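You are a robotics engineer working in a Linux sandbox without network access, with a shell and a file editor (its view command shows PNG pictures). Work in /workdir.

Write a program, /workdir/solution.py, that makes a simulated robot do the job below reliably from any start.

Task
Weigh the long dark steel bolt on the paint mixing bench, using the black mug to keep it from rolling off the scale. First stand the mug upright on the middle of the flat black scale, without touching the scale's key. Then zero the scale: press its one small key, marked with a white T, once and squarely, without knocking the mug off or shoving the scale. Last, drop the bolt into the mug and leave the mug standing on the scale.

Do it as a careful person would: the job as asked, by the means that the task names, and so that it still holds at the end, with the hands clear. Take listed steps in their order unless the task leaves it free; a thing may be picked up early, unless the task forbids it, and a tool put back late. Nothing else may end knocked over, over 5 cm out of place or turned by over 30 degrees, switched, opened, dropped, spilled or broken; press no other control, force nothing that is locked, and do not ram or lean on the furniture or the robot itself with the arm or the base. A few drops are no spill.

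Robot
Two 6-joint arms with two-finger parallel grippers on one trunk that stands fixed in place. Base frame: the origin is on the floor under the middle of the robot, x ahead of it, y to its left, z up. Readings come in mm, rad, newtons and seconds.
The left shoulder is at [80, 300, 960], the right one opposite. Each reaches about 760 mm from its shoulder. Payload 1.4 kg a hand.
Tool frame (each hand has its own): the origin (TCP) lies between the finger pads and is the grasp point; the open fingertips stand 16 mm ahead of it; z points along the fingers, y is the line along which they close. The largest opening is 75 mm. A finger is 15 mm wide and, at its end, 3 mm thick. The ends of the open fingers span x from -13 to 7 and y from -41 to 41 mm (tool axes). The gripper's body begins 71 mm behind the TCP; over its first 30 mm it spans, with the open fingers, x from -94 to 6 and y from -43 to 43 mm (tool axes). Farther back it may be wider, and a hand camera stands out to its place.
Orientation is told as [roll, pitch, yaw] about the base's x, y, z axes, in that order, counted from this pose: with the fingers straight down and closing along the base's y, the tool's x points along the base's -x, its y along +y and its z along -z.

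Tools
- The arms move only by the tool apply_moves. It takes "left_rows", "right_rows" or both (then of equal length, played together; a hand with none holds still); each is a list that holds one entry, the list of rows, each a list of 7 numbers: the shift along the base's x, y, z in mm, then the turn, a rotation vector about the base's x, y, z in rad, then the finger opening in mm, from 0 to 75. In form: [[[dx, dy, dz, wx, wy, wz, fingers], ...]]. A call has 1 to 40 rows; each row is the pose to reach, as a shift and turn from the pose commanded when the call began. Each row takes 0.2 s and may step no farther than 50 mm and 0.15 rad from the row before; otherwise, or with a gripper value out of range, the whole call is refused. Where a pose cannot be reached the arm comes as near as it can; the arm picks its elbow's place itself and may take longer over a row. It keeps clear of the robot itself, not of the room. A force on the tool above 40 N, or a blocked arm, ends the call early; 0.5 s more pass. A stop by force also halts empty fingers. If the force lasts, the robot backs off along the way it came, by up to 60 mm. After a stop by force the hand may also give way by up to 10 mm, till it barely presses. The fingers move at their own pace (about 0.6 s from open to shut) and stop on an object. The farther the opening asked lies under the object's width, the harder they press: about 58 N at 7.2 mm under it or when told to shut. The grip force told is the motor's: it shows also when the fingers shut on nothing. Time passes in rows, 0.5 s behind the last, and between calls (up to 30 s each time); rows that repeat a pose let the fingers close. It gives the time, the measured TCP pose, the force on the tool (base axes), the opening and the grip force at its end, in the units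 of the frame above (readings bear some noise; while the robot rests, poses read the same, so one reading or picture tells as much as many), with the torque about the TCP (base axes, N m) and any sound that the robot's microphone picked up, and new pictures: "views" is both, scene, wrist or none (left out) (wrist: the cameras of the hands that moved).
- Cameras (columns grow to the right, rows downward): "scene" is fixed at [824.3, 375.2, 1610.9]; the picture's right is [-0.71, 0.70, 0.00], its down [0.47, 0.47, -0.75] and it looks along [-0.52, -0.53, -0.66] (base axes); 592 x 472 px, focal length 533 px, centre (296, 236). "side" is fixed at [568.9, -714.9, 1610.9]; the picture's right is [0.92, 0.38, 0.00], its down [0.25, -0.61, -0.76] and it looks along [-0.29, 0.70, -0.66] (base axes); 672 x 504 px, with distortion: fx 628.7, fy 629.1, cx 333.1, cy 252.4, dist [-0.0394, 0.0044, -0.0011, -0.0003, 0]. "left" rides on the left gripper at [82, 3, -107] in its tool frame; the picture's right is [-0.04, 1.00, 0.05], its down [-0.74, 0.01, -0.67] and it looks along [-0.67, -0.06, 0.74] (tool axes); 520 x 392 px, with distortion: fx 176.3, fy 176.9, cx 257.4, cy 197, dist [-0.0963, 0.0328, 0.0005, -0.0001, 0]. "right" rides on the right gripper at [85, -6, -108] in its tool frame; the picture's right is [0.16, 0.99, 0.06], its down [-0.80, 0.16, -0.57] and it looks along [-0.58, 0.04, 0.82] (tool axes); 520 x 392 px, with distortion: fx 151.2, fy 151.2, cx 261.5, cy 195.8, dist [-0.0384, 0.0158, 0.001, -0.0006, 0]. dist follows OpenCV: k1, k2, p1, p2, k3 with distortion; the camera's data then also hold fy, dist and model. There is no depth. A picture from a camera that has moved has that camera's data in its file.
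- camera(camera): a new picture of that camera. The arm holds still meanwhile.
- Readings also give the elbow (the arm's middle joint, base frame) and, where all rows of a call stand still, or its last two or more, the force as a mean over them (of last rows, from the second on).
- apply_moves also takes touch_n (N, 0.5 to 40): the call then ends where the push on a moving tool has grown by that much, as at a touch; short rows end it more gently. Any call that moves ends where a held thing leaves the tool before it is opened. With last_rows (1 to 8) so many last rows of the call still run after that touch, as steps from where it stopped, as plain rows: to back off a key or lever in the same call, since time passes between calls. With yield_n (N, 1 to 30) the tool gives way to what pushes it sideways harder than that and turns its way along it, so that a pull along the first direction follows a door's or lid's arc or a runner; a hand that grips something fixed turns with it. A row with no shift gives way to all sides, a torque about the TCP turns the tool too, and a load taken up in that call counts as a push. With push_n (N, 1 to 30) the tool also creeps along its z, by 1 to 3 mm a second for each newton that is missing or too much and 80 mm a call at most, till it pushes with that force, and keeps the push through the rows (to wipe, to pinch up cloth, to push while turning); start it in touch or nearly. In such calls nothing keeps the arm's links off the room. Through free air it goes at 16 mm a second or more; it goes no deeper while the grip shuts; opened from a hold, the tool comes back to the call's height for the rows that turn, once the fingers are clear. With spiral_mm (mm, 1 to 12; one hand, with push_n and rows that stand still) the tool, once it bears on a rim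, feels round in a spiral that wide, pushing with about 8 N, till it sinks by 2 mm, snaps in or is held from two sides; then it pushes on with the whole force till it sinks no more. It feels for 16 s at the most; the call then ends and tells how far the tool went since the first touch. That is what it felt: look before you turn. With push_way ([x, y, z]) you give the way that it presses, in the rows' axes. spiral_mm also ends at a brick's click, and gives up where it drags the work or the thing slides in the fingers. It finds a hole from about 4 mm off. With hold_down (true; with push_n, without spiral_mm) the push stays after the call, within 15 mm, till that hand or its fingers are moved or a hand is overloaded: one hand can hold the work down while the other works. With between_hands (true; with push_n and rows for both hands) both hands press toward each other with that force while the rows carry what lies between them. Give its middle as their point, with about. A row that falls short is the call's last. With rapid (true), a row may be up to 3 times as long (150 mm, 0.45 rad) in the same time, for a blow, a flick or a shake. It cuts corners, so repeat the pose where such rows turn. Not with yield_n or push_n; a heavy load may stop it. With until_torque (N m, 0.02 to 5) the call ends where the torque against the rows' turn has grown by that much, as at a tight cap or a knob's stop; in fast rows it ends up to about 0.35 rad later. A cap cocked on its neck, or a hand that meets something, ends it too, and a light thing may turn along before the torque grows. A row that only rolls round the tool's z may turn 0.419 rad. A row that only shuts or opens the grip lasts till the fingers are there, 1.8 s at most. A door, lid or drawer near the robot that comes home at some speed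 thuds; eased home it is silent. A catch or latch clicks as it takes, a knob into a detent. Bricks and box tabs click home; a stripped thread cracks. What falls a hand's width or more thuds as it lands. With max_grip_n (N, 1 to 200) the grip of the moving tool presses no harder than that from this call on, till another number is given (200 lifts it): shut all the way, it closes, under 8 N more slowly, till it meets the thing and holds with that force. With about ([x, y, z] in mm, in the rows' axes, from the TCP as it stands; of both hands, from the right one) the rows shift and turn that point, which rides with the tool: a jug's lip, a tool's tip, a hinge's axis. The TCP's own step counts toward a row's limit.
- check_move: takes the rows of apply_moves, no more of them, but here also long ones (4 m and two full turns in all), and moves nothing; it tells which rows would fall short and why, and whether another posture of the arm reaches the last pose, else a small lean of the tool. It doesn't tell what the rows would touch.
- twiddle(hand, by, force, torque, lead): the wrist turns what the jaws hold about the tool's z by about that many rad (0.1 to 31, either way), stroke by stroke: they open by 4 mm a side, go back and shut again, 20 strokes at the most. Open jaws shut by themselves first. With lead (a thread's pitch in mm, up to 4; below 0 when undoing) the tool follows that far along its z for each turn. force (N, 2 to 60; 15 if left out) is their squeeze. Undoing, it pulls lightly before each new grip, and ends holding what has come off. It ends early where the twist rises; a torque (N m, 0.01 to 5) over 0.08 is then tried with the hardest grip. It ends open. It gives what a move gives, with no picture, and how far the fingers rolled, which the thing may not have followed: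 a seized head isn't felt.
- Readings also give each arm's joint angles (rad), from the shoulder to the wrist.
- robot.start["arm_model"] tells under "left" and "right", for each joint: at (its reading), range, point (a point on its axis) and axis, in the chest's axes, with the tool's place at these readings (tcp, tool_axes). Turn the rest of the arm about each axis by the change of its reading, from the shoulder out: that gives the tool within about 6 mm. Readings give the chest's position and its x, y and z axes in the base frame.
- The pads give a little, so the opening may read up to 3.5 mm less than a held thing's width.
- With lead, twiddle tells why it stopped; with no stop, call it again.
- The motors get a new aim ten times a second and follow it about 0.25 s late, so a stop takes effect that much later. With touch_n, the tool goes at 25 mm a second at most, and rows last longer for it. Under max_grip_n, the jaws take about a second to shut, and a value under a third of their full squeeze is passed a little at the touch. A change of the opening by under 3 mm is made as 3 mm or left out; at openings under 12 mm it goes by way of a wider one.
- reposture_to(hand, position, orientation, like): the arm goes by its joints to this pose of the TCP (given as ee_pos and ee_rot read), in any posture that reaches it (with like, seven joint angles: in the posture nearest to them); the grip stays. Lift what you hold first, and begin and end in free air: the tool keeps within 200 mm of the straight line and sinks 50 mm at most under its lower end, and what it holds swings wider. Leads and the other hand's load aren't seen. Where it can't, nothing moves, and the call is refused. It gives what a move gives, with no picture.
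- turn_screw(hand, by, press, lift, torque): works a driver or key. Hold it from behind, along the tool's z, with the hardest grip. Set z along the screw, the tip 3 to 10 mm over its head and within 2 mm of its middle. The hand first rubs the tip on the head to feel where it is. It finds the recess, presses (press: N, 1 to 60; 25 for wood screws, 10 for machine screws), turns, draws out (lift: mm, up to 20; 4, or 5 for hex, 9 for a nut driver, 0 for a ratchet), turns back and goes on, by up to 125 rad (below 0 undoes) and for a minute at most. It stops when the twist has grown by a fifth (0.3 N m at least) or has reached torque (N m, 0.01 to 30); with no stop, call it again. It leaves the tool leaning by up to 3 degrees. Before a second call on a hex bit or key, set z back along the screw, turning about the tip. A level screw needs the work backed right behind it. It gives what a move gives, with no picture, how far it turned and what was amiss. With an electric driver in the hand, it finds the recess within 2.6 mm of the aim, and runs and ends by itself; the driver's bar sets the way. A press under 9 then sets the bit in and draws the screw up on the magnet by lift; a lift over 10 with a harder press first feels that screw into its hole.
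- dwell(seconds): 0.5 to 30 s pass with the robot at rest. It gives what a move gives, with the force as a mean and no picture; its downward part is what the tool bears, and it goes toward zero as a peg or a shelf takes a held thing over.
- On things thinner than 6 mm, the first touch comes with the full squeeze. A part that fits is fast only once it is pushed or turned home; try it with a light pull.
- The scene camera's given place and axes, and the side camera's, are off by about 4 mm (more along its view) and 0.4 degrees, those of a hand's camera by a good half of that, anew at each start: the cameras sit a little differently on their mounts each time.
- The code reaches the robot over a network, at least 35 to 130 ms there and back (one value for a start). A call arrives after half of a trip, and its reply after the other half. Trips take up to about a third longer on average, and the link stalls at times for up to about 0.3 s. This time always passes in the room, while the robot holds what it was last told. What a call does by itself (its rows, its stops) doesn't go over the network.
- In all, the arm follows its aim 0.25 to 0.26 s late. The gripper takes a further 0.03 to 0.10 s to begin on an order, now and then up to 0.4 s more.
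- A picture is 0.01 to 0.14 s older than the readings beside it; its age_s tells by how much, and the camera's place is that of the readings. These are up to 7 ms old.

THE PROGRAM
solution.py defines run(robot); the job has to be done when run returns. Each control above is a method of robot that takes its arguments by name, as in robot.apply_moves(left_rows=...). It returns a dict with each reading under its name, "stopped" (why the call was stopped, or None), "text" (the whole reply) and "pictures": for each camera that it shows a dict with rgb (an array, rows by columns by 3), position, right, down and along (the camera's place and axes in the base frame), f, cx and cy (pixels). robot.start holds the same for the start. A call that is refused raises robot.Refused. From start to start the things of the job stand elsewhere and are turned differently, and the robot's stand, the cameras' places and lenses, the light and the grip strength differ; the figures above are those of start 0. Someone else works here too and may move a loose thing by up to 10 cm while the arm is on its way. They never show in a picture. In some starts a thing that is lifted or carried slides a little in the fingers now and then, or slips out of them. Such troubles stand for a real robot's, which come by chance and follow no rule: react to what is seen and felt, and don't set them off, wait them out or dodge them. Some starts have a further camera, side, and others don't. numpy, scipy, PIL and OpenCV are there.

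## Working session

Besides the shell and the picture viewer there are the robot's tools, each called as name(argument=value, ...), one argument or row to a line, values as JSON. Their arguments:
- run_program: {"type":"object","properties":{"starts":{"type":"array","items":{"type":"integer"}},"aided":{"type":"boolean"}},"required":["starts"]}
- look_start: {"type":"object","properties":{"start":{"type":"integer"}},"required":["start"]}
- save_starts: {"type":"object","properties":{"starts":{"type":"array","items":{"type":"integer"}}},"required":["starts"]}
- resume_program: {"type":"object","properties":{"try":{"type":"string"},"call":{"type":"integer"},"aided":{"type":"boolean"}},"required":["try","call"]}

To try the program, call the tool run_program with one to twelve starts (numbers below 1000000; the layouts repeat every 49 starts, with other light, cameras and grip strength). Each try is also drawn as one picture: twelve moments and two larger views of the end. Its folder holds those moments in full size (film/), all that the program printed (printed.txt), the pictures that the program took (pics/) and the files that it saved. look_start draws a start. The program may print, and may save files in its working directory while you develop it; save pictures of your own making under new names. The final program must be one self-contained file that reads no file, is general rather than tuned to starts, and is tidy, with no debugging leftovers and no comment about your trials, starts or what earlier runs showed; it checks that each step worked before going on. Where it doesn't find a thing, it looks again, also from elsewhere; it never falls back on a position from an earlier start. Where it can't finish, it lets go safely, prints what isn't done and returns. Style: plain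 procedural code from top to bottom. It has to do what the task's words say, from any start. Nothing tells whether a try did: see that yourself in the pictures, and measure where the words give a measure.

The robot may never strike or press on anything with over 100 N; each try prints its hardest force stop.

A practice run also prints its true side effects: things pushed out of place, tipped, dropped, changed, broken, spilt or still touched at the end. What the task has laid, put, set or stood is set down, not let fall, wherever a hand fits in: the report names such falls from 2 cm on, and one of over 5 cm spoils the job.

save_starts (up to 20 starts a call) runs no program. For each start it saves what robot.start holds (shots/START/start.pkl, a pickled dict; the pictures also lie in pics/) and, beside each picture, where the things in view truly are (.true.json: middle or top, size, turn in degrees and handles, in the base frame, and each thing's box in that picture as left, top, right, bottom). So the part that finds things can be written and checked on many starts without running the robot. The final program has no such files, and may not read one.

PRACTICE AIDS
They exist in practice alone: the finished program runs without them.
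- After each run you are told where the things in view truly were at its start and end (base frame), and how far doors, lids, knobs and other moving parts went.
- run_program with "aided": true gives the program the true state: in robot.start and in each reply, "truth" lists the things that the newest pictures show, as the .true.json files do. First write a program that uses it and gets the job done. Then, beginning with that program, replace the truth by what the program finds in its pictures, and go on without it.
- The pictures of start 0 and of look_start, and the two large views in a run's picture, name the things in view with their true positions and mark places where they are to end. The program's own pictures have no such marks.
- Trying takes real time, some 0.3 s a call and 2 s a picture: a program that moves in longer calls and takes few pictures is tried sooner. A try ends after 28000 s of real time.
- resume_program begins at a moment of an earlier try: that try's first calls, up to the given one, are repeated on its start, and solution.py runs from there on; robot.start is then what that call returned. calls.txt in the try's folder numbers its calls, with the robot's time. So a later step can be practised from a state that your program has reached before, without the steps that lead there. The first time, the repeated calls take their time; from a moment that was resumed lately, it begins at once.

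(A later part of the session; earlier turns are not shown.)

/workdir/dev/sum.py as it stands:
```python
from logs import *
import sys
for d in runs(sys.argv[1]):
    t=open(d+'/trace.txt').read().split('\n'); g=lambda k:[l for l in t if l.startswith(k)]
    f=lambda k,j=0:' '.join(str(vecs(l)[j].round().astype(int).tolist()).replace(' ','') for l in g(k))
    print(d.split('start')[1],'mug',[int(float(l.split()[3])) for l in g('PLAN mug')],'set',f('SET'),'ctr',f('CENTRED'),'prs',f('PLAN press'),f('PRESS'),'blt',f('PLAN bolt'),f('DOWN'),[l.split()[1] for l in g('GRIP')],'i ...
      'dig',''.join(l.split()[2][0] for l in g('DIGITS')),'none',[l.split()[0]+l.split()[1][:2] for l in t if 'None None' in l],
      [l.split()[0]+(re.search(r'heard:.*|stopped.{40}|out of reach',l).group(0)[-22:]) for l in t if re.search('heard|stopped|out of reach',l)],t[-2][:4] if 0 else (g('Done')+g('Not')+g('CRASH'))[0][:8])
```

run_program(
  starts=[4,11,12,13,14,15,20,21,22,23],
  aided=true,
)

```text
start 4: the program ran to its end; ended at 196 s after 130 calls; force stops 0; side effects: none; picture: runs/010_start4/film.png
truly, at the start (base frame, mm): mug middle [410.0, -269.0, 930.0], turned 39.0 degrees; kitchen scale pan top [486.0, -15.0, 901.0], turned -92.0 degrees; kitchen scale tare button middle [380.0, -65.0, 902.0], slid to -0.0 (shut 0.0, open 2.0); twelve mm long bolt middle [572.0, 281.0, 891.0], turned 6.0 degrees; spray gun cup middle [388.0, 391.0, 940.0], turned -105.0 degrees; stirring stick middle [406.0, -536.0, 887.0], turned -80.0 degrees; spray gun cup middle [528.0, 384.0, 940.0], turned -106.0 degrees; engine enamel tin middle [404.0, 535.0, 932.0], turned -106.0 degrees; mixing bench middle drawer middle [504.0, 261.0, 743.0], slid to 0.0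 (shut 0.0, open 336.0); gun washer start button middle [630.0, 456.0, 953.0], slid to -0.0 (shut 0.0, open 4.0); kitchen scale middle [468.0, -14.0, 892.0], turned -92.0 degrees; mixing bench right drawer middle [477.0, -362.0, 743.0], slid to 0.0 (shut 0.0, open 336.0); engine enamel tin middle [399.0, 682.0, 932.0], turned -84.0 degrees; mixing cup middle [645.0, -562.0, 938.0], turned -92.0 degrees
truly, at the end (base frame, mm): mug middle [490.0, 3.0, 948.0], turned 60.0 degrees; kitchen scale tare button middle [380.0, -65.0, 902.0], slid to -0.0 (shut 0.0, open 2.0); twelve mm long bolt middle [496.0, -12.0, 940.0], turned -160.0 degrees; engine enamel tin middle [404.0, 535.0, 932.0], turned -106.0 degrees; spray gun cup middle [388.0, 391.0, 940.0], turned -105.0 degrees; stirring stick middle [406.0, -536.0, 887.0], turned -80.0 degrees; engine enamel tin middle [399.0, 682.0, 932.0], turned -84.0 degrees; spray gun cup middle [528.0, 384.0, 940.0], turned -106.0 degrees; gun washer start button middle [630.0, 456.0, 953.0], slid to -0.0 (shut 0.0, open 4.0); mixing bench right drawer middle [477.0, -362.0, 743.0], slid to 0.0 (shut 0.0, open 336.0); gun washer air valve middle [610.0, 634.0, 943.0], turned to -0.0 degrees (shut 0.0, open 90.0); underseal tin middle [410.0, 832.0, 932.0], turned -106.0 degrees; mixing cup middle [645.0, -562.0, 938.0], turned -92.0 degrees
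truly, parts that move: kitchen scale tare button slides from 0 (shut) to 2 (open) mm: -0 at the start, -0 to 2 on the way, -0 at the end; mixing bench middle drawer slides from 0 (shut) to 336 (open) mm: 0 at the start, 0 to 0 on the way, 0 at the end; gun washer start button slides from 0 (shut) to 4 (open) mm: -0 at the start, -0 to -0 on the way, -0 at the end; mixing bench right drawer slides from 0 (shut) to 336 (open) mm: 0 at the start, 0 to 0 on the way, 0 at the end; gun washer air valve turns from 0 (shut) to 90 (open) degrees: -0 at the start, -0 to -0 on the way, -0 at the end; gun washer lid turns from 0 (shut) to 88 (open) degrees: -0 at the start, -0 to -0 on the way, -0 at the end

start 11: the program ran to its end; ended at 186 s after 127 calls; force stops 0; side effects: none; picture: runs/010_start11/film.png
truly, at the start (base frame, mm): mug middle [459.0, -224.0, 918.0], turned -155.0 degrees; kitchen scale pan top [561.0, -16.0, 889.0], turned -87.0 degrees; kitchen scale tare button middle [460.0, -76.0, 890.0], slid to -0.0 (shut 0.0, open 2.0); twelve mm long bolt middle [609.0, 237.0, 879.0], turned 107.0 degrees; spray gun cup middle [429.0, 380.0, 928.0], turned -100.0 degrees; stirring stick middle [524.0, -479.0, 875.0], turned -75.0 degrees; spray gun cup middle [569.0, 385.0, 928.0], turned -101.0 degrees; mixing bench middle drawer middle [553.0, 323.0, 731.0], slid to 0.0 (shut 0.0, open 336.0); engine enamel tin middle [432.0, 525.0, 920.0], turned -101.0 degrees; mixing bench right drawer middle [580.0, -300.0, 731.0], slid to 0.0 (shut 0.0, open 336.0); kitchen scale middle [543.0, -17.0, 880.0], turned -87.0 degrees; mixing cup middle [734.0, -312.0, 926.0], turned -116.0 degrees; engine enamel tin middle [415.0, 670.0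, 920.0], turned -79.0 degrees
truly, at the end (base frame, mm): mug middle [553.0, -31.0, 936.0], turned -115.0 degrees; kitchen scale tare button middle [460.0, -76.0, 890.0], slid to -0.0 (shut 0.0, open 2.0); twelve mm long bolt middle [560.0, -16.0, 909.0], turned 66.0 degrees; engine enamel tin middle [432.0, 525.0, 920.0], turned -101.0 degrees; spray gun cup middle [429.0, 380.0, 928.0], turned -100.0 degrees; engine enamel tin middle [415.0, 670.0, 920.0], turned -79.0 degrees; stirring stick middle [524.0, -479.0, 875.0], turned -75.0 degrees; spray gun cup middle [569.0, 385.0, 928.0], turned -101.0 degrees; underseal tin middle [412.0, 821.0, 920.0], turned -101.0 degrees; gun washer start button middle [662.0, 528.0, 941.0], slid to -0.0 (shut 0.0, open 4.0)
truly, parts that move: kitchen scale tare button slides from 0 (shut) to 2 (open) mm: -0 at the start, -0 to 2 on the way, -0 at the end; mixing bench middle drawer slides from 0 (shut) to 336 (open) mm: 0 at the start, 0 to 0 on the way, 0 at the end; mixing bench right drawer slides from 0 (shut) to 336 (open) mm: 0 at the start, 0 to 0 on the way, 0 at the end; gun washer start button slides from 0 (shut) to 4 (open) mm: -0 at the start, -0 to -0 on the way, -0 at the end

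start 12: the program ran to its end; ended at 195 s after 132 calls; force stops 0; side effects: none; picture: runs/010_start12/film.png
truly, at the start (base frame, mm): mug middle [470.0, -171.0, 919.0], turned -26.0 degrees; kitchen scale pan top [548.0, 27.0, 890.0], turned -96.0 degrees; kitchen scale tare button middle [439.0, -17.0, 891.0], slid to -0.0 (shut 0.0, open 2.0); twelve mm long bolt middle [559.0, 177.0, 880.0], turned -64.0 degrees; stirring stick middle [441.0, -445.0, 876.0], turned -84.0 degrees; spray gun cup middle [475.0, 438.0, 929.0], turned -108.0 degrees; mixing bench right drawer middle [523.0, -276.0, 732.0], slid to 0.0 (shut 0.0, open 336.0); mixing bench middle drawer middle [587.0, 344.0, 732.0], slid to 0.0 (shut 0.0, open 336.0); spray gun cup middle [615.0, 422.0, 929.0], turned -109.0 degrees; engine enamel tin middle [500.0, 581.0, 921.0], turned -110.0 degrees; kitchen scale middle [530.0, 29.0, 881.0], turned -96.0 degrees; mixing cup middle [661.0, -384.0, 927.0], turned -97.0 degrees; mixing cup middle [674.0, -529.0, 927.0], turned -96.0 degrees
truly, at the end (base frame, mm): mug middle [570.0, 30.0, 937.0], turned -1.0 degrees; kitchen scale pan top [548.0, 27.0, 890.0], turned -96.0 degrees; kitchen scale tare button middle [439.0, -17.0, 891.0], slid to -0.0 (shut 0.0, open 2.0); twelve mm long bolt middle [553.0, 30.0, 907.0], turned -119.0 degrees; stirring stick middle [441.0, -445.0, 876.0], turned -84.0 degrees; spray gun cup middle [475.0, 438.0, 929.0], turned -108.0 degrees; engine enamel tin middle [500.0, 581.0, 921.0], turned -110.0 degrees; engine enamel tin middle [505.0, 727.0, 921.0], turned -88.0 degrees; spray gun cup middle [615.0, 422.0, 929.0], turned -109.0 degrees; mixing cup middle [661.0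, -384.0, 927.0], turned -97.0 degrees; mixing cup middle [674.0, -529.0, 927.0], turned -96.0 degrees
truly, parts that move: kitchen scale tare button slides from 0 (shut) to 2 (open) mm: -0 at the start, -0 to 2 on the way, -0 at the end; mixing bench right drawer slides from 0 (shut) to 336 (open) mm: 0 at the start, 0 to 0 on the way, 0 at the end; mixing bench middle drawer slides from 0 (shut) to 336 (open) mm: 0 at the start, 0 to 0 on the way, 0 at the end; gun washer start button slides from 0 (shut) to 4 (open) mm: -0 at the start, -0 to -0 on the way, -0 at the end

start 13: the program ran to its end; ended at 188 s after 129 calls; force stops 0; side effects: none; picture: runs/010_start13/film.png
truly, at the start (base frame, mm): mug middle [432.0, -337.0, 927.0], turned 139.0 degrees; kitchen scale pan top [548.0, -96.0, 898.0], turned -88.0 degrees; kitchen scale tare button middle [446.0, -155.0, 899.0], slid to -0.0 (shut 0.0, open 2.0); twelve mm long bolt middle [508.0, 54.0, 888.0], turned 54.0 degrees; spray gun cup middle [445.0, 238.0, 937.0], turned -74.0 degrees; engine enamel tin middle [460.0, 408.0, 929.0], turned -96.0 degrees; mixing bench middle drawer middle [539.0, 282.0, 740.0], slid to 0.0 (shut 0.0, open 336.0); spray gun cup middle [587.0, 309.0, 937.0], turned -119.0 degrees; mixing bench right drawer middle [536.0, -342.0, 740.0], slid to 28.3 (shut 0.0, open 336.0); engine enamel tin middle [404.0, 591.0, 929.0], turned -80.0 degrees; stirring stick middle [562.0, -548.0, 884.0], turned -115.0 degrees; kitchen scale middle [530.0, -96.0, 889.0], turned -88.0 degrees; gun washer start button middle [649.0, 487.0, 950.0], slid to -0.0 (shut 0.0, open 4.0); mixing cup middle [688.0, -403.0, 935.0], turned -97.0 degrees
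truly, at the end (base frame, mm): mug middle [529.0, -81.0, 945.0], turned 143.0 degrees; kitchen scale pan top [548.0, -96.0, 898.0], turned -88.0 degrees; kitchen scale tare button middle [446.0, -155.0, 899.0], slid to -0.0 (shut 0.0, open 2.0); twelve mm long bolt middle [551.0, -79.0, 937.0], turned -39.0 degrees; engine enamel tin middle [404.0, 591.0, 929.0], turned -80.0 degrees; engine enamel tin middle [460.0, 408.0, 929.0], turned -96.0 degrees; spray gun cup middle [445.0, 238.0, 937.0], turned -74.0 degrees; underseal tin middle [401.0, 742.0, 929.0], turned -101.0 degrees; stirring stick middle [562.0, -548.0, 884.0], turned -115.0 degrees; spray gun cup middle [587.0, 309.0, 937.0], turned -119.0 degrees; gun washer start button middle [649.0, 487.0, 950.0], slid to -0.0 (shut 0.0, open 4.0); gun washer air valve middle [613.0, 663.0, 940.0], turned to -0.0 degrees (shut 0.0, open 90.0); mixing bench right drawer middle [536.0, -342.0, 740.0], slid to 28.3 (shut 0.0, open 336.0)
truly, parts that move: kitchen scale tare button slides from 0 (shut) to 2 (open) mm: -0 at the start, -0 to 2 on the way, -0 at the end; mixing bench middle drawer slides from 0 (shut) to 336 (open) mm: 0 at the start, 0 to 0 on the way, 0 at the end; mixing bench right drawer slides from 0 (shut) to 336 (open) mm: 28.3 at the start, 28.3 to 28.3 on the way, 28.3 at the end; gun washer start button slides from 0 (shut) to 4 (open) mm: -0 at the start, -0 to -0 on the way, -0 at the end; gun washer air valve turns from 0 (shut) to 90 (open) degrees: -0 at the start, -0 to -0 on the way, -0 at the end

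start 14: the program ran to its end; ended at 186 s after 125 calls; force stops 0; side effects: none; picture: runs/010_start14/film.png
truly, at the start (base frame, mm): mug middle [467.0, -231.0, 927.0], turned 172.0 degrees; kitchen scale pan top [543.0, -24.0, 897.0], turned -84.0 degrees; kitchen scale tare button middle [445.0, -89.0, 899.0], slid to -0.0 (shut 0.0, open 2.0); twelve mm long bolt middle [442.0, 198.0, 888.0], turned 44.0 degrees; spray gun cup middle [388.0, 363.0, 937.0], turned -97.0 degrees; spray gun cup middle [527.0, 377.0, 937.0], turned -98.0 degrees; engine enamel tin middle [383.0, 508.0, 928.0], turned -98.0 degrees; mixing bench middle drawer middle [509.0, 363.0, 740.0], slid to 0.0 (shut 0.0, open 336.0); stirring stick middle [584.0, -414.0, 883.0], turned -126.0 degrees; mixing bench right drawer middle [572.0, -257.0, 740.0], slid to 0.0 (shut 0.0, open 336.0); kitchen scale middle [525.0, -26.0, 888.0], turned -84.0 degrees; mixing cup middle [711.0, -285.0, 935.0], turned -127.0 degrees; engine enamel tin middle [357.0, 653.0, 928.0], turned -76.0 degrees
truly, at the end (base frame, mm): mug middle [524.0, -19.0, 945.0], turned 176.0 degrees; kitchen scale tare button middle [445.0, -89.0, 899.0], slid to -0.0 (shut 0.0, open 2.0); twelve mm long bolt middle [541.0, -20.0, 913.0], turned 57.0 degrees; engine enamel tin middle [383.0, 508.0, 928.0], turned -98.0 degrees; spray gun cup middle [388.0, 363.0, 937.0], turned -97.0 degrees; engine enamel tin middle [357.0, 653.0, 928.0], turned -76.0 degrees; spray gun cup middle [527.0, 377.0, 937.0], turned -98.0 degrees; stirring stick middle [584.0, -414.0, 883.0], turned -126.0 degrees
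truly, parts that move: kitchen scale tare button slides from 0 (shut) to 2 (open) mm: -0 at the start, -0 to 2 on the way, -0 at the end; mixing bench middle drawer slides from 0 (shut) to 336 (open) mm: 0 at the start, 0 to 0 on the way, 0 at the end; mixing bench right drawer slides from 0 (shut) to 336 (open) mm: 0 at the start, 0 to 0 on the way, 0 at the end; gun washer start button slides from 0 (shut) to 4 (open) mm: -0 at the start, -0 to -0 on the way, -0 at the end; gun washer air valve turns from 0 (shut) to 90 (open) degrees: -0 at the start, -0 to -0 on the way, -0 at the end

start 15: the program ran to its end; ended at 196 s after 138 calls; force stops 0; side effects: none; picture: runs/010_start15/film.png
truly, at the start (base frame, mm): mug middle [510.0, -324.0, 918.0], turned 47.0 degrees; kitchen scale pan top [505.0, -81.0, 888.0], turned -89.0 degrees; kitchen scale tare button middle [402.0, -138.0, 889.0], slid to -0.0 (shut 0.0, open 2.0); twelve mm long bolt middle [425.0, 109.0, 878.0], turned -9.0 degrees; spray gun cup middle [440.0, 334.0, 928.0], turned -134.0 degrees; dull hub cap middle [361.0, 342.0, 706.0], turned -85.0 degrees; mixing bench middle drawer middle [446.0, 233.0, 730.0], slid to 59.3 (shut 0.0, open 336.0); grommet middle [424.0, 228.0, 699.0], turned -96.0 degrees; engine enamel tin middle [389.0, 461.0, 919.0], turned -102.0 degrees; mixing bench right drawer middle [517.0, -390.0, 730.0], slid to 0.0 (shut 0.0, open 336.0); kitchen scale middle [487.0, -82.0, 879.0], turned -89.0 degrees; dull hub cap middle [357.0, 476.0, 706.0], turned -85.0 degrees; spray gun cup middle [591.0, 322.0, 928.0], turned -141.0 degrees; stirring stick middle [456.0, -567.0, 874.0], turned -77.0 degrees; engine enamel tin middle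 [375.0, 608.0, 919.0], turned -81.0 degrees; gun washer start button middle [619.0, 436.0, 940.0], slid to -0.0 (shut 0.0, open 4.0)
truly, at the end (base frame, mm): mug middle [505.0, -66.0, 936.0], turned 76.0 degrees; kitchen scale tare button middle [402.0, -138.0, 889.0], slid to -0.0 (shut 0.0, open 2.0); twelve mm long bolt middle [502.0, -83.0, 903.0], turned -121.0 degrees; engine enamel tin middle [389.0, 461.0, 919.0], turned -102.0 degrees; engine enamel tin middle [375.0, 608.0, 919.0], turned -81.0 degrees; spray gun cup middle [440.0, 334.0, 928.0], turned -134.0 degrees; stirring stick middle [456.0, -567.0, 874.0], turned -77.0 degrees; underseal tin middle [377.0, 759.0, 919.0], turned -103.0 degrees; gun washer air valve middle [588.0, 613.0, 930.0], turned to -0.0 degrees (shut 0.0, open 90.0); gun washer start button middle [619.0, 436.0, 940.0], slid to -0.0 (shut 0.0, open 4.0); spray gun cup middle [591.0, 322.0, 928.0], turned -141.0 degrees; mixing bench right drawer middle [517.0, -390.0, 730.0], slid to 0.0 (shut 0.0, open 336.0); mixing bench middle drawer middle [446.0, 233.0, 730.0], slid to 59.3 (shut 0.0, open 336.0); mixing cup middle [681.0, -381.0, 925.0], turned -113.0 degrees
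truly, parts that move: kitchen scale tare button slides from 0 (shut) to 2 (open) mm: -0 at the start, -0 to 2 on the way, -0 at the end; mixing bench middle drawer slides from 0 (shut) to 336 (open) mm: 59.3 at the start, 59.3 to 59.3 on the way, 59.3 at the end; mixing bench right drawer slides from 0 (shut) to 336 (open) mm: 0 at the start, 0 to 0 on the way, 0 at the end; gun washer start button slides from 0 (shut) to 4 (open) mm: -0 at the start, -0 to -0 on the way, -0 at the end; gun washer air valve turns from 0 (shut) to 90 (open) degrees: -0 at the start, -0 to -0 on the way, -0 at the end

start 20: the program ran to its end; ended at 181 s after 130 calls; force stops 0; side effects: none; picture: runs/010_start20/film.png
truly, at the start (base frame, mm): mug middle [421.0, -260.0, 935.0], turned -153.0 degrees; kitchen scale pan top [535.0, -57.0, 905.0], turned -91.0 degrees; kitchen scale tare button middle [430.0, -110.0, 906.0], slid to -0.0 (shut 0.0, open 2.0); twelve mm long bolt middle [596.0, 216.0, 896.0], turned 97.0 degrees; spray gun cup middle [427.0, 345.0, 945.0], turned -103.0 degrees; stirring stick middle [468.0, -566.0, 891.0], turned -79.0 degrees; mixing bench right drawer middle [535.0, -391.0, 748.0], slid to 0.0 (shut 0.0, open 336.0); mixing bench middle drawer middle [546.0, 233.0, 748.0], slid to 0.0 (shut 0.0, open 336.0); engine enamel tin middle [439.0, 490.0, 936.0], turned -105.0 degrees; spray gun cup middle [567.0, 342.0, 945.0], turned -104.0 degrees; kitchen scale middle [517.0, -57.0, 896.0], turned -91.0 degrees; engine enamel tin middle [431.0, 636.0, 936.0], turned -83.0 degrees; gun washer start button middle [668.0, 431.0, 957.0], slid to -0.0 (shut 0.0, open 4.0); mixing cup middle [737.0, -400.0, 942.0],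 turned -32.0 degrees
truly, at the end (base frame, mm): mug middle [521.0, -73.0, 953.0], turned -118.0 degrees; kitchen scale tare button middle [430.0, -110.0, 906.0], slid to -0.0 (shut 0.0, open 2.0); twelve mm long bolt middle [529.0, -56.0, 920.0], turned 55.0 degrees; engine enamel tin middle [439.0, 490.0, 936.0], turned -105.0 degrees; spray gun cup middle [427.0, 345.0, 945.0], turned -103.0 degrees; engine enamel tin middle [431.0, 636.0, 936.0], turned -83.0 degrees; stirring stick middle [468.0, -566.0, 891.0], turned -79.0 degrees; spray gun cup middle [567.0, 342.0, 945.0], turned -104.0 degrees; underseal tin middle [437.0, 787.0, 936.0], turned -105.0 degrees; gun washer start button middle [668.0, 431.0, 957.0], slid to -0.0 (shut 0.0, open 4.0); mixing bench right drawer middle [535.0, -391.0, 748.0], slid to 0.0 (shut 0.0, open 336.0); gun washer air valve middle [643.0, 609.0, 947.0], turned to -0.0 degrees (shut 0.0, open 90.0)
truly, parts that move: kitchen scale tare button slides from 0 (shut) to 2 (open) mm: -0 at the start, -0 to 2 on the way, -0 at the end; mixing bench right drawer slides from 0 (shut) to 336 (open) mm: 0 at the start, 0 to 0 on the way, 0 at the end; mixing bench middle drawer slides from 0 (shut) to 336 (open) mm: 0 at the start, 0 to 0 on the way, 0 at the end; gun washer start button slides from 0 (shut) to 4 (open) mm: -0 at the start, -0 to -0 on the way, -0 at the end; gun washer air valve turns from 0 (shut) to 90 (open) degrees: -0 at the start, -0 to -0 on the way, -0 at the end; gun washer lid turns from 0 (shut) to 88 (open) degrees: -0 at the start, -0 to -0 on the way, -0 at the end

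start 21: the program ran to its end; ended at 233 s after 146 calls; force stops 0; side effects: none; picture: runs/010_start21/film.png
truly, at the start (base frame, mm): mug middle [481.0, -123.0, 921.0], turned 162.0 degrees; kitchen scale pan top [527.0, 86.0, 891.0], turned -90.0 degrees; kitchen scale tare button middle [423.0, 31.0, 892.0], slid to -0.0 (shut 0.0, open 2.0); twelve mm long bolt middle [565.0, 216.0, 882.0], turned -62.0 degrees; indicator lens middle [391.0, -237.0, 708.0], turned -103.0 degrees; mixing bench right drawer middle [478.0, -329.0, 734.0], slid to 56.0 (shut 0.0, open 336.0); mixing bench middle drawer middle [487.0, 295.0, 734.0], slid to 46.0 (shut 0.0, open 336.0); grommet middle [466.0, 290.0, 702.0], turned -97.0 degrees; spray gun cup middle [411.0, 519.0, 931.0], turned -150.0 degrees; spray gun cup middle [519.0, 432.0, 931.0], turned -119.0 degrees; trim clip middle [441.0, -117.0, 705.0], turned -102.0 degrees; kitchen scale middle [509.0, 86.0, 882.0], turned -90.0 degrees; dull hub cap middle [403.0, 540.0, 709.0], turned -86.0 degrees; stirring stick middle [476.0, -569.0, 877.0], turned -125.0 degrees; trim clip middle [436.0, -51.0, 705.0], turned -104.0 degrees; mixing cup middle [664.0, -260.0, 929.0], turned -140.0 degrees
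truly, at the end (base frame, mm): mug middle [516.0, 89.0, 939.0], turned 178.0 degrees; kitchen scale pan top [527.0, 86.0, 891.0], turned -90.0 degrees; kitchen scale tare button middle [423.0, 31.0, 892.0], slid to -0.0 (shut 0.0, open 2.0); twelve mm long bolt middle [535.0, 89.0, 906.0], turned -120.0 degrees; spray gun cup middle [411.0, 519.0, 931.0], turned -150.0 degrees; spray gun cup middle [519.0, 432.0, 931.0], turned -119.0 degrees; stirring stick middle [476.0, -569.0, 877.0], turned -125.0 degrees; engine enamel tin middle [463.0, 657.0, 922.0], turned -54.0 degrees; dull hub cap middle [403.0, 540.0, 709.0], turned -86.0 degrees; dull hub cap middle [404.0, 406.0, 709.0], turned -86.0 degrees; gun washer start button middle [651.0, 495.0, 943.0], slid to -0.0 (shut 0.0, open 4.0); engine enamel tin middle [430.0, 829.0, 922.0], turned -107.0 degrees; mixing bench right drawer middle [478.0, -329.0, 734.0], slid to 56.0 (shut 0.0, open 336.0); grommet middle [384.0, 290.0, 702.0], turned -84.0 degrees; gun washer air valve middle [623.0, 672.0, 933.0], turned to -0.0 degrees (shut 0.0, open 90.0); mixing bench middle drawer middle [487.0, 295.0, 734.0], slid to 46.0 (shut 0.0, open 336.0)
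truly, parts that move: kitchen scale tare button slides from 0 (shut) to 2 (open) mm: -0 at the start, -0 to 2 on the way, -0 at the end; mixing bench right drawer slides from 0 (shut) to 336 (open) mm: 56 at the start, 56 to 56 on the way, 56 at the end; mixing bench middle drawer slides from 0 (shut) to 336 (open) mm: 46 at the start, 46 to 46 on the way, 46 at the end; gun washer start button slides from 0 (shut) to 4 (open) mm: -0 at the start, -0 to -0 on the way, -0 at the end; gun washer air valve turns from 0 (shut) to 90 (open) degrees: -0 at the start, -0 to -0 on the way, -0 at the end

start 22: the program ran to its end; ended at 185 s after 125 calls; force stops 0; side effects: none; picture: runs/010_start22/film.png
truly, at the start (base frame, mm): mug middle [593.0, -276.0, 924.0], turned -70.0 degrees; kitchen scale pan top [572.0, -93.0, 894.0], turned -91.0 degrees; kitchen scale tare button middle [467.0, -146.0, 895.0], slid to -0.0 (shut 0.0, open 2.0); twelve mm long bolt middle [518.0, 151.0, 885.0], turned 54.0 degrees; spray gun cup middle [484.0, 320.0, 934.0], turned -85.0 degrees; indicator lens middle [424.0, -210.0, 711.0], turned -104.0 degrees; mixing bench right drawer middle [508.0, -304.0, 737.0], slid to 64.2 (shut 0.0, open 336.0); engine enamel tin middle [507.0, 482.0, 925.0], turned -122.0 degrees; stirring stick middle [538.0, -458.0, 880.0], turned -89.0 degrees; indicator lens middle [532.0, -210.0, 711.0], turned -95.0 degrees; spray gun cup middle [618.0, 333.0, 934.0], turned -149.0 degrees; mixing bench middle drawer middle [589.0, 317.0, 737.0], slid to 0.0 (shut 0.0, open 336.0); kitchen scale middle [554.0, -93.0, 885.0], turned -91.0 degrees; engine enamel tin middle [474.0, 601.0, 925.0], turned -83.0 degrees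; mixing cup middle [720.0, -405.0, 931.0], turned -106.0 degrees
truly, at the end (base frame, mm): mug middle [585.0, -102.0, 942.0], turned -34.0 degrees; kitchen scale pan top [572.0, -93.0, 894.0], turned -91.0 degrees; kitchen scale tare button middle [467.0, -146.0, 895.0], slid to -0.0 (shut 0.0, open 2.0); twelve mm long bolt middle [570.0, -91.0, 909.0], turned 50.0 degrees; engine enamel tin middle [507.0, 482.0, 925.0], turned -122.0 degrees; engine enamel tin middle [474.0, 601.0, 925.0], turned -83.0 degrees; spray gun cup middle [484.0, 320.0, 934.0], turned -85.0 degrees; stirring stick middle [538.0, -458.0, 880.0], turned -89.0 degrees; underseal tin middle [482.0, 752.0, 925.0], turned -105.0 degrees; spray gun cup middle [618.0, 333.0, 934.0], turned -149.0 degrees; mixing bench right drawer middle [508.0, -304.0, 737.0], slid to 64.2 (shut 0.0, open 336.0)
truly, parts that move: kitchen scale tare button slides from 0 (shut) to 2 (open) mm: -0 at the start, -0 to 2 on the way, -0 at the end; mixing bench right drawer slides from 0 (shut) to 336 (open) mm: 64.2 at the start, 64.2 to 64.2 on the way, 64.2 at the end; mixing bench middle drawer slides from 0 (shut) to 336 (open) mm: 0 at the start, 0 to 0 on the way, 0 at the end; gun washer start button slides from 0 (shut) to 4 (open) mm: -0 at the start, -0 to -0 on the way, -0 at the end

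start 23: the program ran to its end; ended at 195 s after 132 calls; force stops 0; side effects: none; picture: runs/010_start23/film.png
truly, at the start (base frame, mm): mug middle [515.0, -304.0, 918.0], turned -36.0 degrees; kitchen scale pan top [535.0, -134.0, 889.0], turned -91.0 degrees; kitchen scale tare button middle [430.0, -186.0, 890.0], slid to -0.0 (shut 0.0, open 2.0); twelve mm long bolt middle [478.0, 123.0, 879.0], turned -43.0 degrees; engine enamel tin middle [444.0, 414.0, 920.0], turned -105.0 degrees; spray gun cup middle [430.0, 269.0, 928.0], turned -104.0 degrees; engine enamel tin middle [437.0, 560.0, 920.0], turned -83.0 degrees; kitchen scale middle [517.0, -133.0, 880.0], turned -91.0 degrees; mixing bench right drawer middle [535.0, -368.0, 731.0], slid to 0.0 (shut 0.0, open 336.0); stirring stick middle [498.0, -511.0, 875.0], turned -28.0 degrees; spray gun cup middle [570.0, 266.0, 928.0], turned -105.0 degrees; mixing bench middle drawer middle [551.0, 255.0, 731.0], slid to 0.0 (shut 0.0, open 336.0); underseal tin middle [445.0, 711.0, 920.0], turned -105.0 degrees; gun washer air valve middle [652.0, 630.0, 931.0], turned to -0.0 degrees (shut 0.0, open 90.0); mixing cup middle [681.0, -542.0, 926.0], turned -41.0 degrees
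truly, at the end (base frame, mm): mug middle [548.0, -132.0, 936.0], turned -4.0 degrees; kitchen scale tare button middle [430.0, -186.0, 890.0], slid to -0.0 (shut 0.0, open 2.0); twelve mm long bolt middle [531.0, -131.0, 903.0], turned -128.0 degrees; engine enamel tin middle [444.0, 414.0, 920.0], turned -105.0 degrees; engine enamel tin middle [437.0, 560.0, 920.0], turned -83.0 degrees; spray gun cup middle [430.0, 269.0, 928.0], turned -104.0 degrees; stirring stick middle [498.0, -511.0, 875.0], turned -28.0 degrees; spray gun cup middle [570.0, 266.0, 928.0], turned -105.0 degrees; mixing bench right drawer middle [535.0, -368.0, 731.0], slid to 0.0 (shut 0.0, open 336.0); mixing cup middle [681.0, -542.0, 926.0], turned -41.0 degrees
truly, parts that move: kitchen scale tare button slides from 0 (shut) to 2 (open) mm: -0 at the start, -0 to 2 on the way, -0 at the end; mixing bench right drawer slides from 0 (shut) to 336 (open) mm: 0 at the start, 0 to 0 on the way, 0 at the end; mixing bench middle drawer slides from 0 (shut) to 336 (open) mm: 0 at the start, 0 to 0 on the way, 0 at the end; gun washer air valve turns from 0 (shut) to 90 (open) degrees: -0 at the start, -0 to -0 on the way, -0 at the end; gun washer start button slides from 0 (shut) to 4 (open) mm: -0 at the start, -0 to -0 on the way, -0 at the end
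```

```bash
cd /workdir/dev && python3 sum.py '010*'; grep -h '^KEY' ../runs/010*/trace.txt | tr -s ' ' | tr '\n' ';'
```

```text
11 mug [44] set [2,2,5] ctr [3,2,2] [3,0,4] prs [90,-6,-6] [1,0,6] blt [0,30,-5,8] [1,1,4] ['8.30'] in [0,0,0] dig N12 none ['SCALEri'] ['#52out of reach', '#66heard:click'] Done: th
12 mug [44] set [3,3,4] ctr [6,2,4] [8,3,4] prs [-51,0,-18] [0,0,0] blt [180,20,-5,-16] [0,0,4] ['8.60'] in [0,0,1] dig 12 none ['MUGsc', 'SCALEsc'] ['#73heard:click'] Done: th
13 mug [32] set [1,0,7] ctr [-1,4,4] [0,6,3] prs [-47,0,0] [0,0,4] blt [180,-15,-20,-16] [-3,-5,12] ['8.50'] in [0,0,0] dig 12 none ['SCALEri', 'BOLTri', 'BOLTri'] ['#66heard:click'] Done: th
14 mug [36] set [0,0,2] ctr [4,4,3] [3,3,4] prs [-22,6,0] [0,0,-1] blt [0,10,5,0] [0,0,-3] ['8.80'] in [-1,0,1] dig 12 none ['SCALEri'] ['#67heard:click'] Done: th
15 mug [26, 26, 26] set [0,0,6] ctr [1,0,3] [3,-1,2] prs [-45,0,0] [0,0,6] blt [180,-5,0,-16] [0,0,5] ['8.60'] in [0,0,0] dig 12 none ['SCALEsc', 'SCALEsc'] ['#75heard:click'] Done: th
20 mug [32] set [1,1,6] ctr [1,0,4] [0,0,4] prs [78,-12,0] [1,0,2] blt [0,30,0,8] [0,0,1] ['8.60'] in [0,-1,-2] dig N12 none ['SCALEri'] ['#69heard:click'] Done: th
21 mug [48, 48] set [4,3,8] ctr [10,2,4] [12,2,4] prs [-107,6,0] [0,0,0] blt [180,25,-5,-16] [0,0,3] ['8.80'] in [0,0,1] dig 12 none ['SCALEsc', 'SCALEsi', 'SCALEri', 'BOLTsc', 'BOLTsi', 'BOLTsc', 'BOLTsi', 'BOLTsc', 'BOLTsi'] ['#74heard:click'] Done: th
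22 mug [38] set [2,1,6] ctr [4,3,3] [4,2,2] prs [-49,6,0] [1,0,7] blt [0,25,0,8] [0,0,-5] ['8.60'] in [0,0,1] dig 12 none ['SCALEri'] ['#68heard:click'] Done: th
23 mug [26, 26] set [-1,1,5] ctr [-2,4,3] [0,2,3] prs [-51,0,0] [0,0,2] blt [180,15,0,-16] [1,0,-1] ['8.50'] in [0,0,0] dig 12 none [] ['#72heard:click'] Done: th
4 mug [30] set [0,1,8] ctr [1,1,4] [1,1,4] prs [-54,0,0] [0,0,1] blt [180,35,-20,-12] [0,-1,0] ['9.00'] in [0,0,0] dig 12 none [] ['#69heard:click'] Done: th
KEY [ 1.6 -1. -0. ] [0.4 1.2 0. ];KEY [ 0.6 -0.4 -0. ] [1.1 1.4 0. ];KEY [-0.3 -0.6 0. ] [ 0.4 0.7 -0. ];KEY [ 0.3 -0.7 0. ] [ 0.6 1.4 -0. ];KEY [ 0.4 -1. 0. ] [-0.4 0.3 -0. ];KEY [-0.1 -0.9 -0. ] [ 1.1 -1.1 0. ];KEY [ 0. -0.9 0. ] [-0.7 -0.2 -0. ];KEY [ 0.8 -1.2 0. ] [ 0.4 -1.1 -0. ];KEY [ 1. -0.9 0. ] [ 1.5 -0.1 -0. ];KEY [ 0.5 -0.7 -0. ] [-0.5 0.3 -0. ];
```

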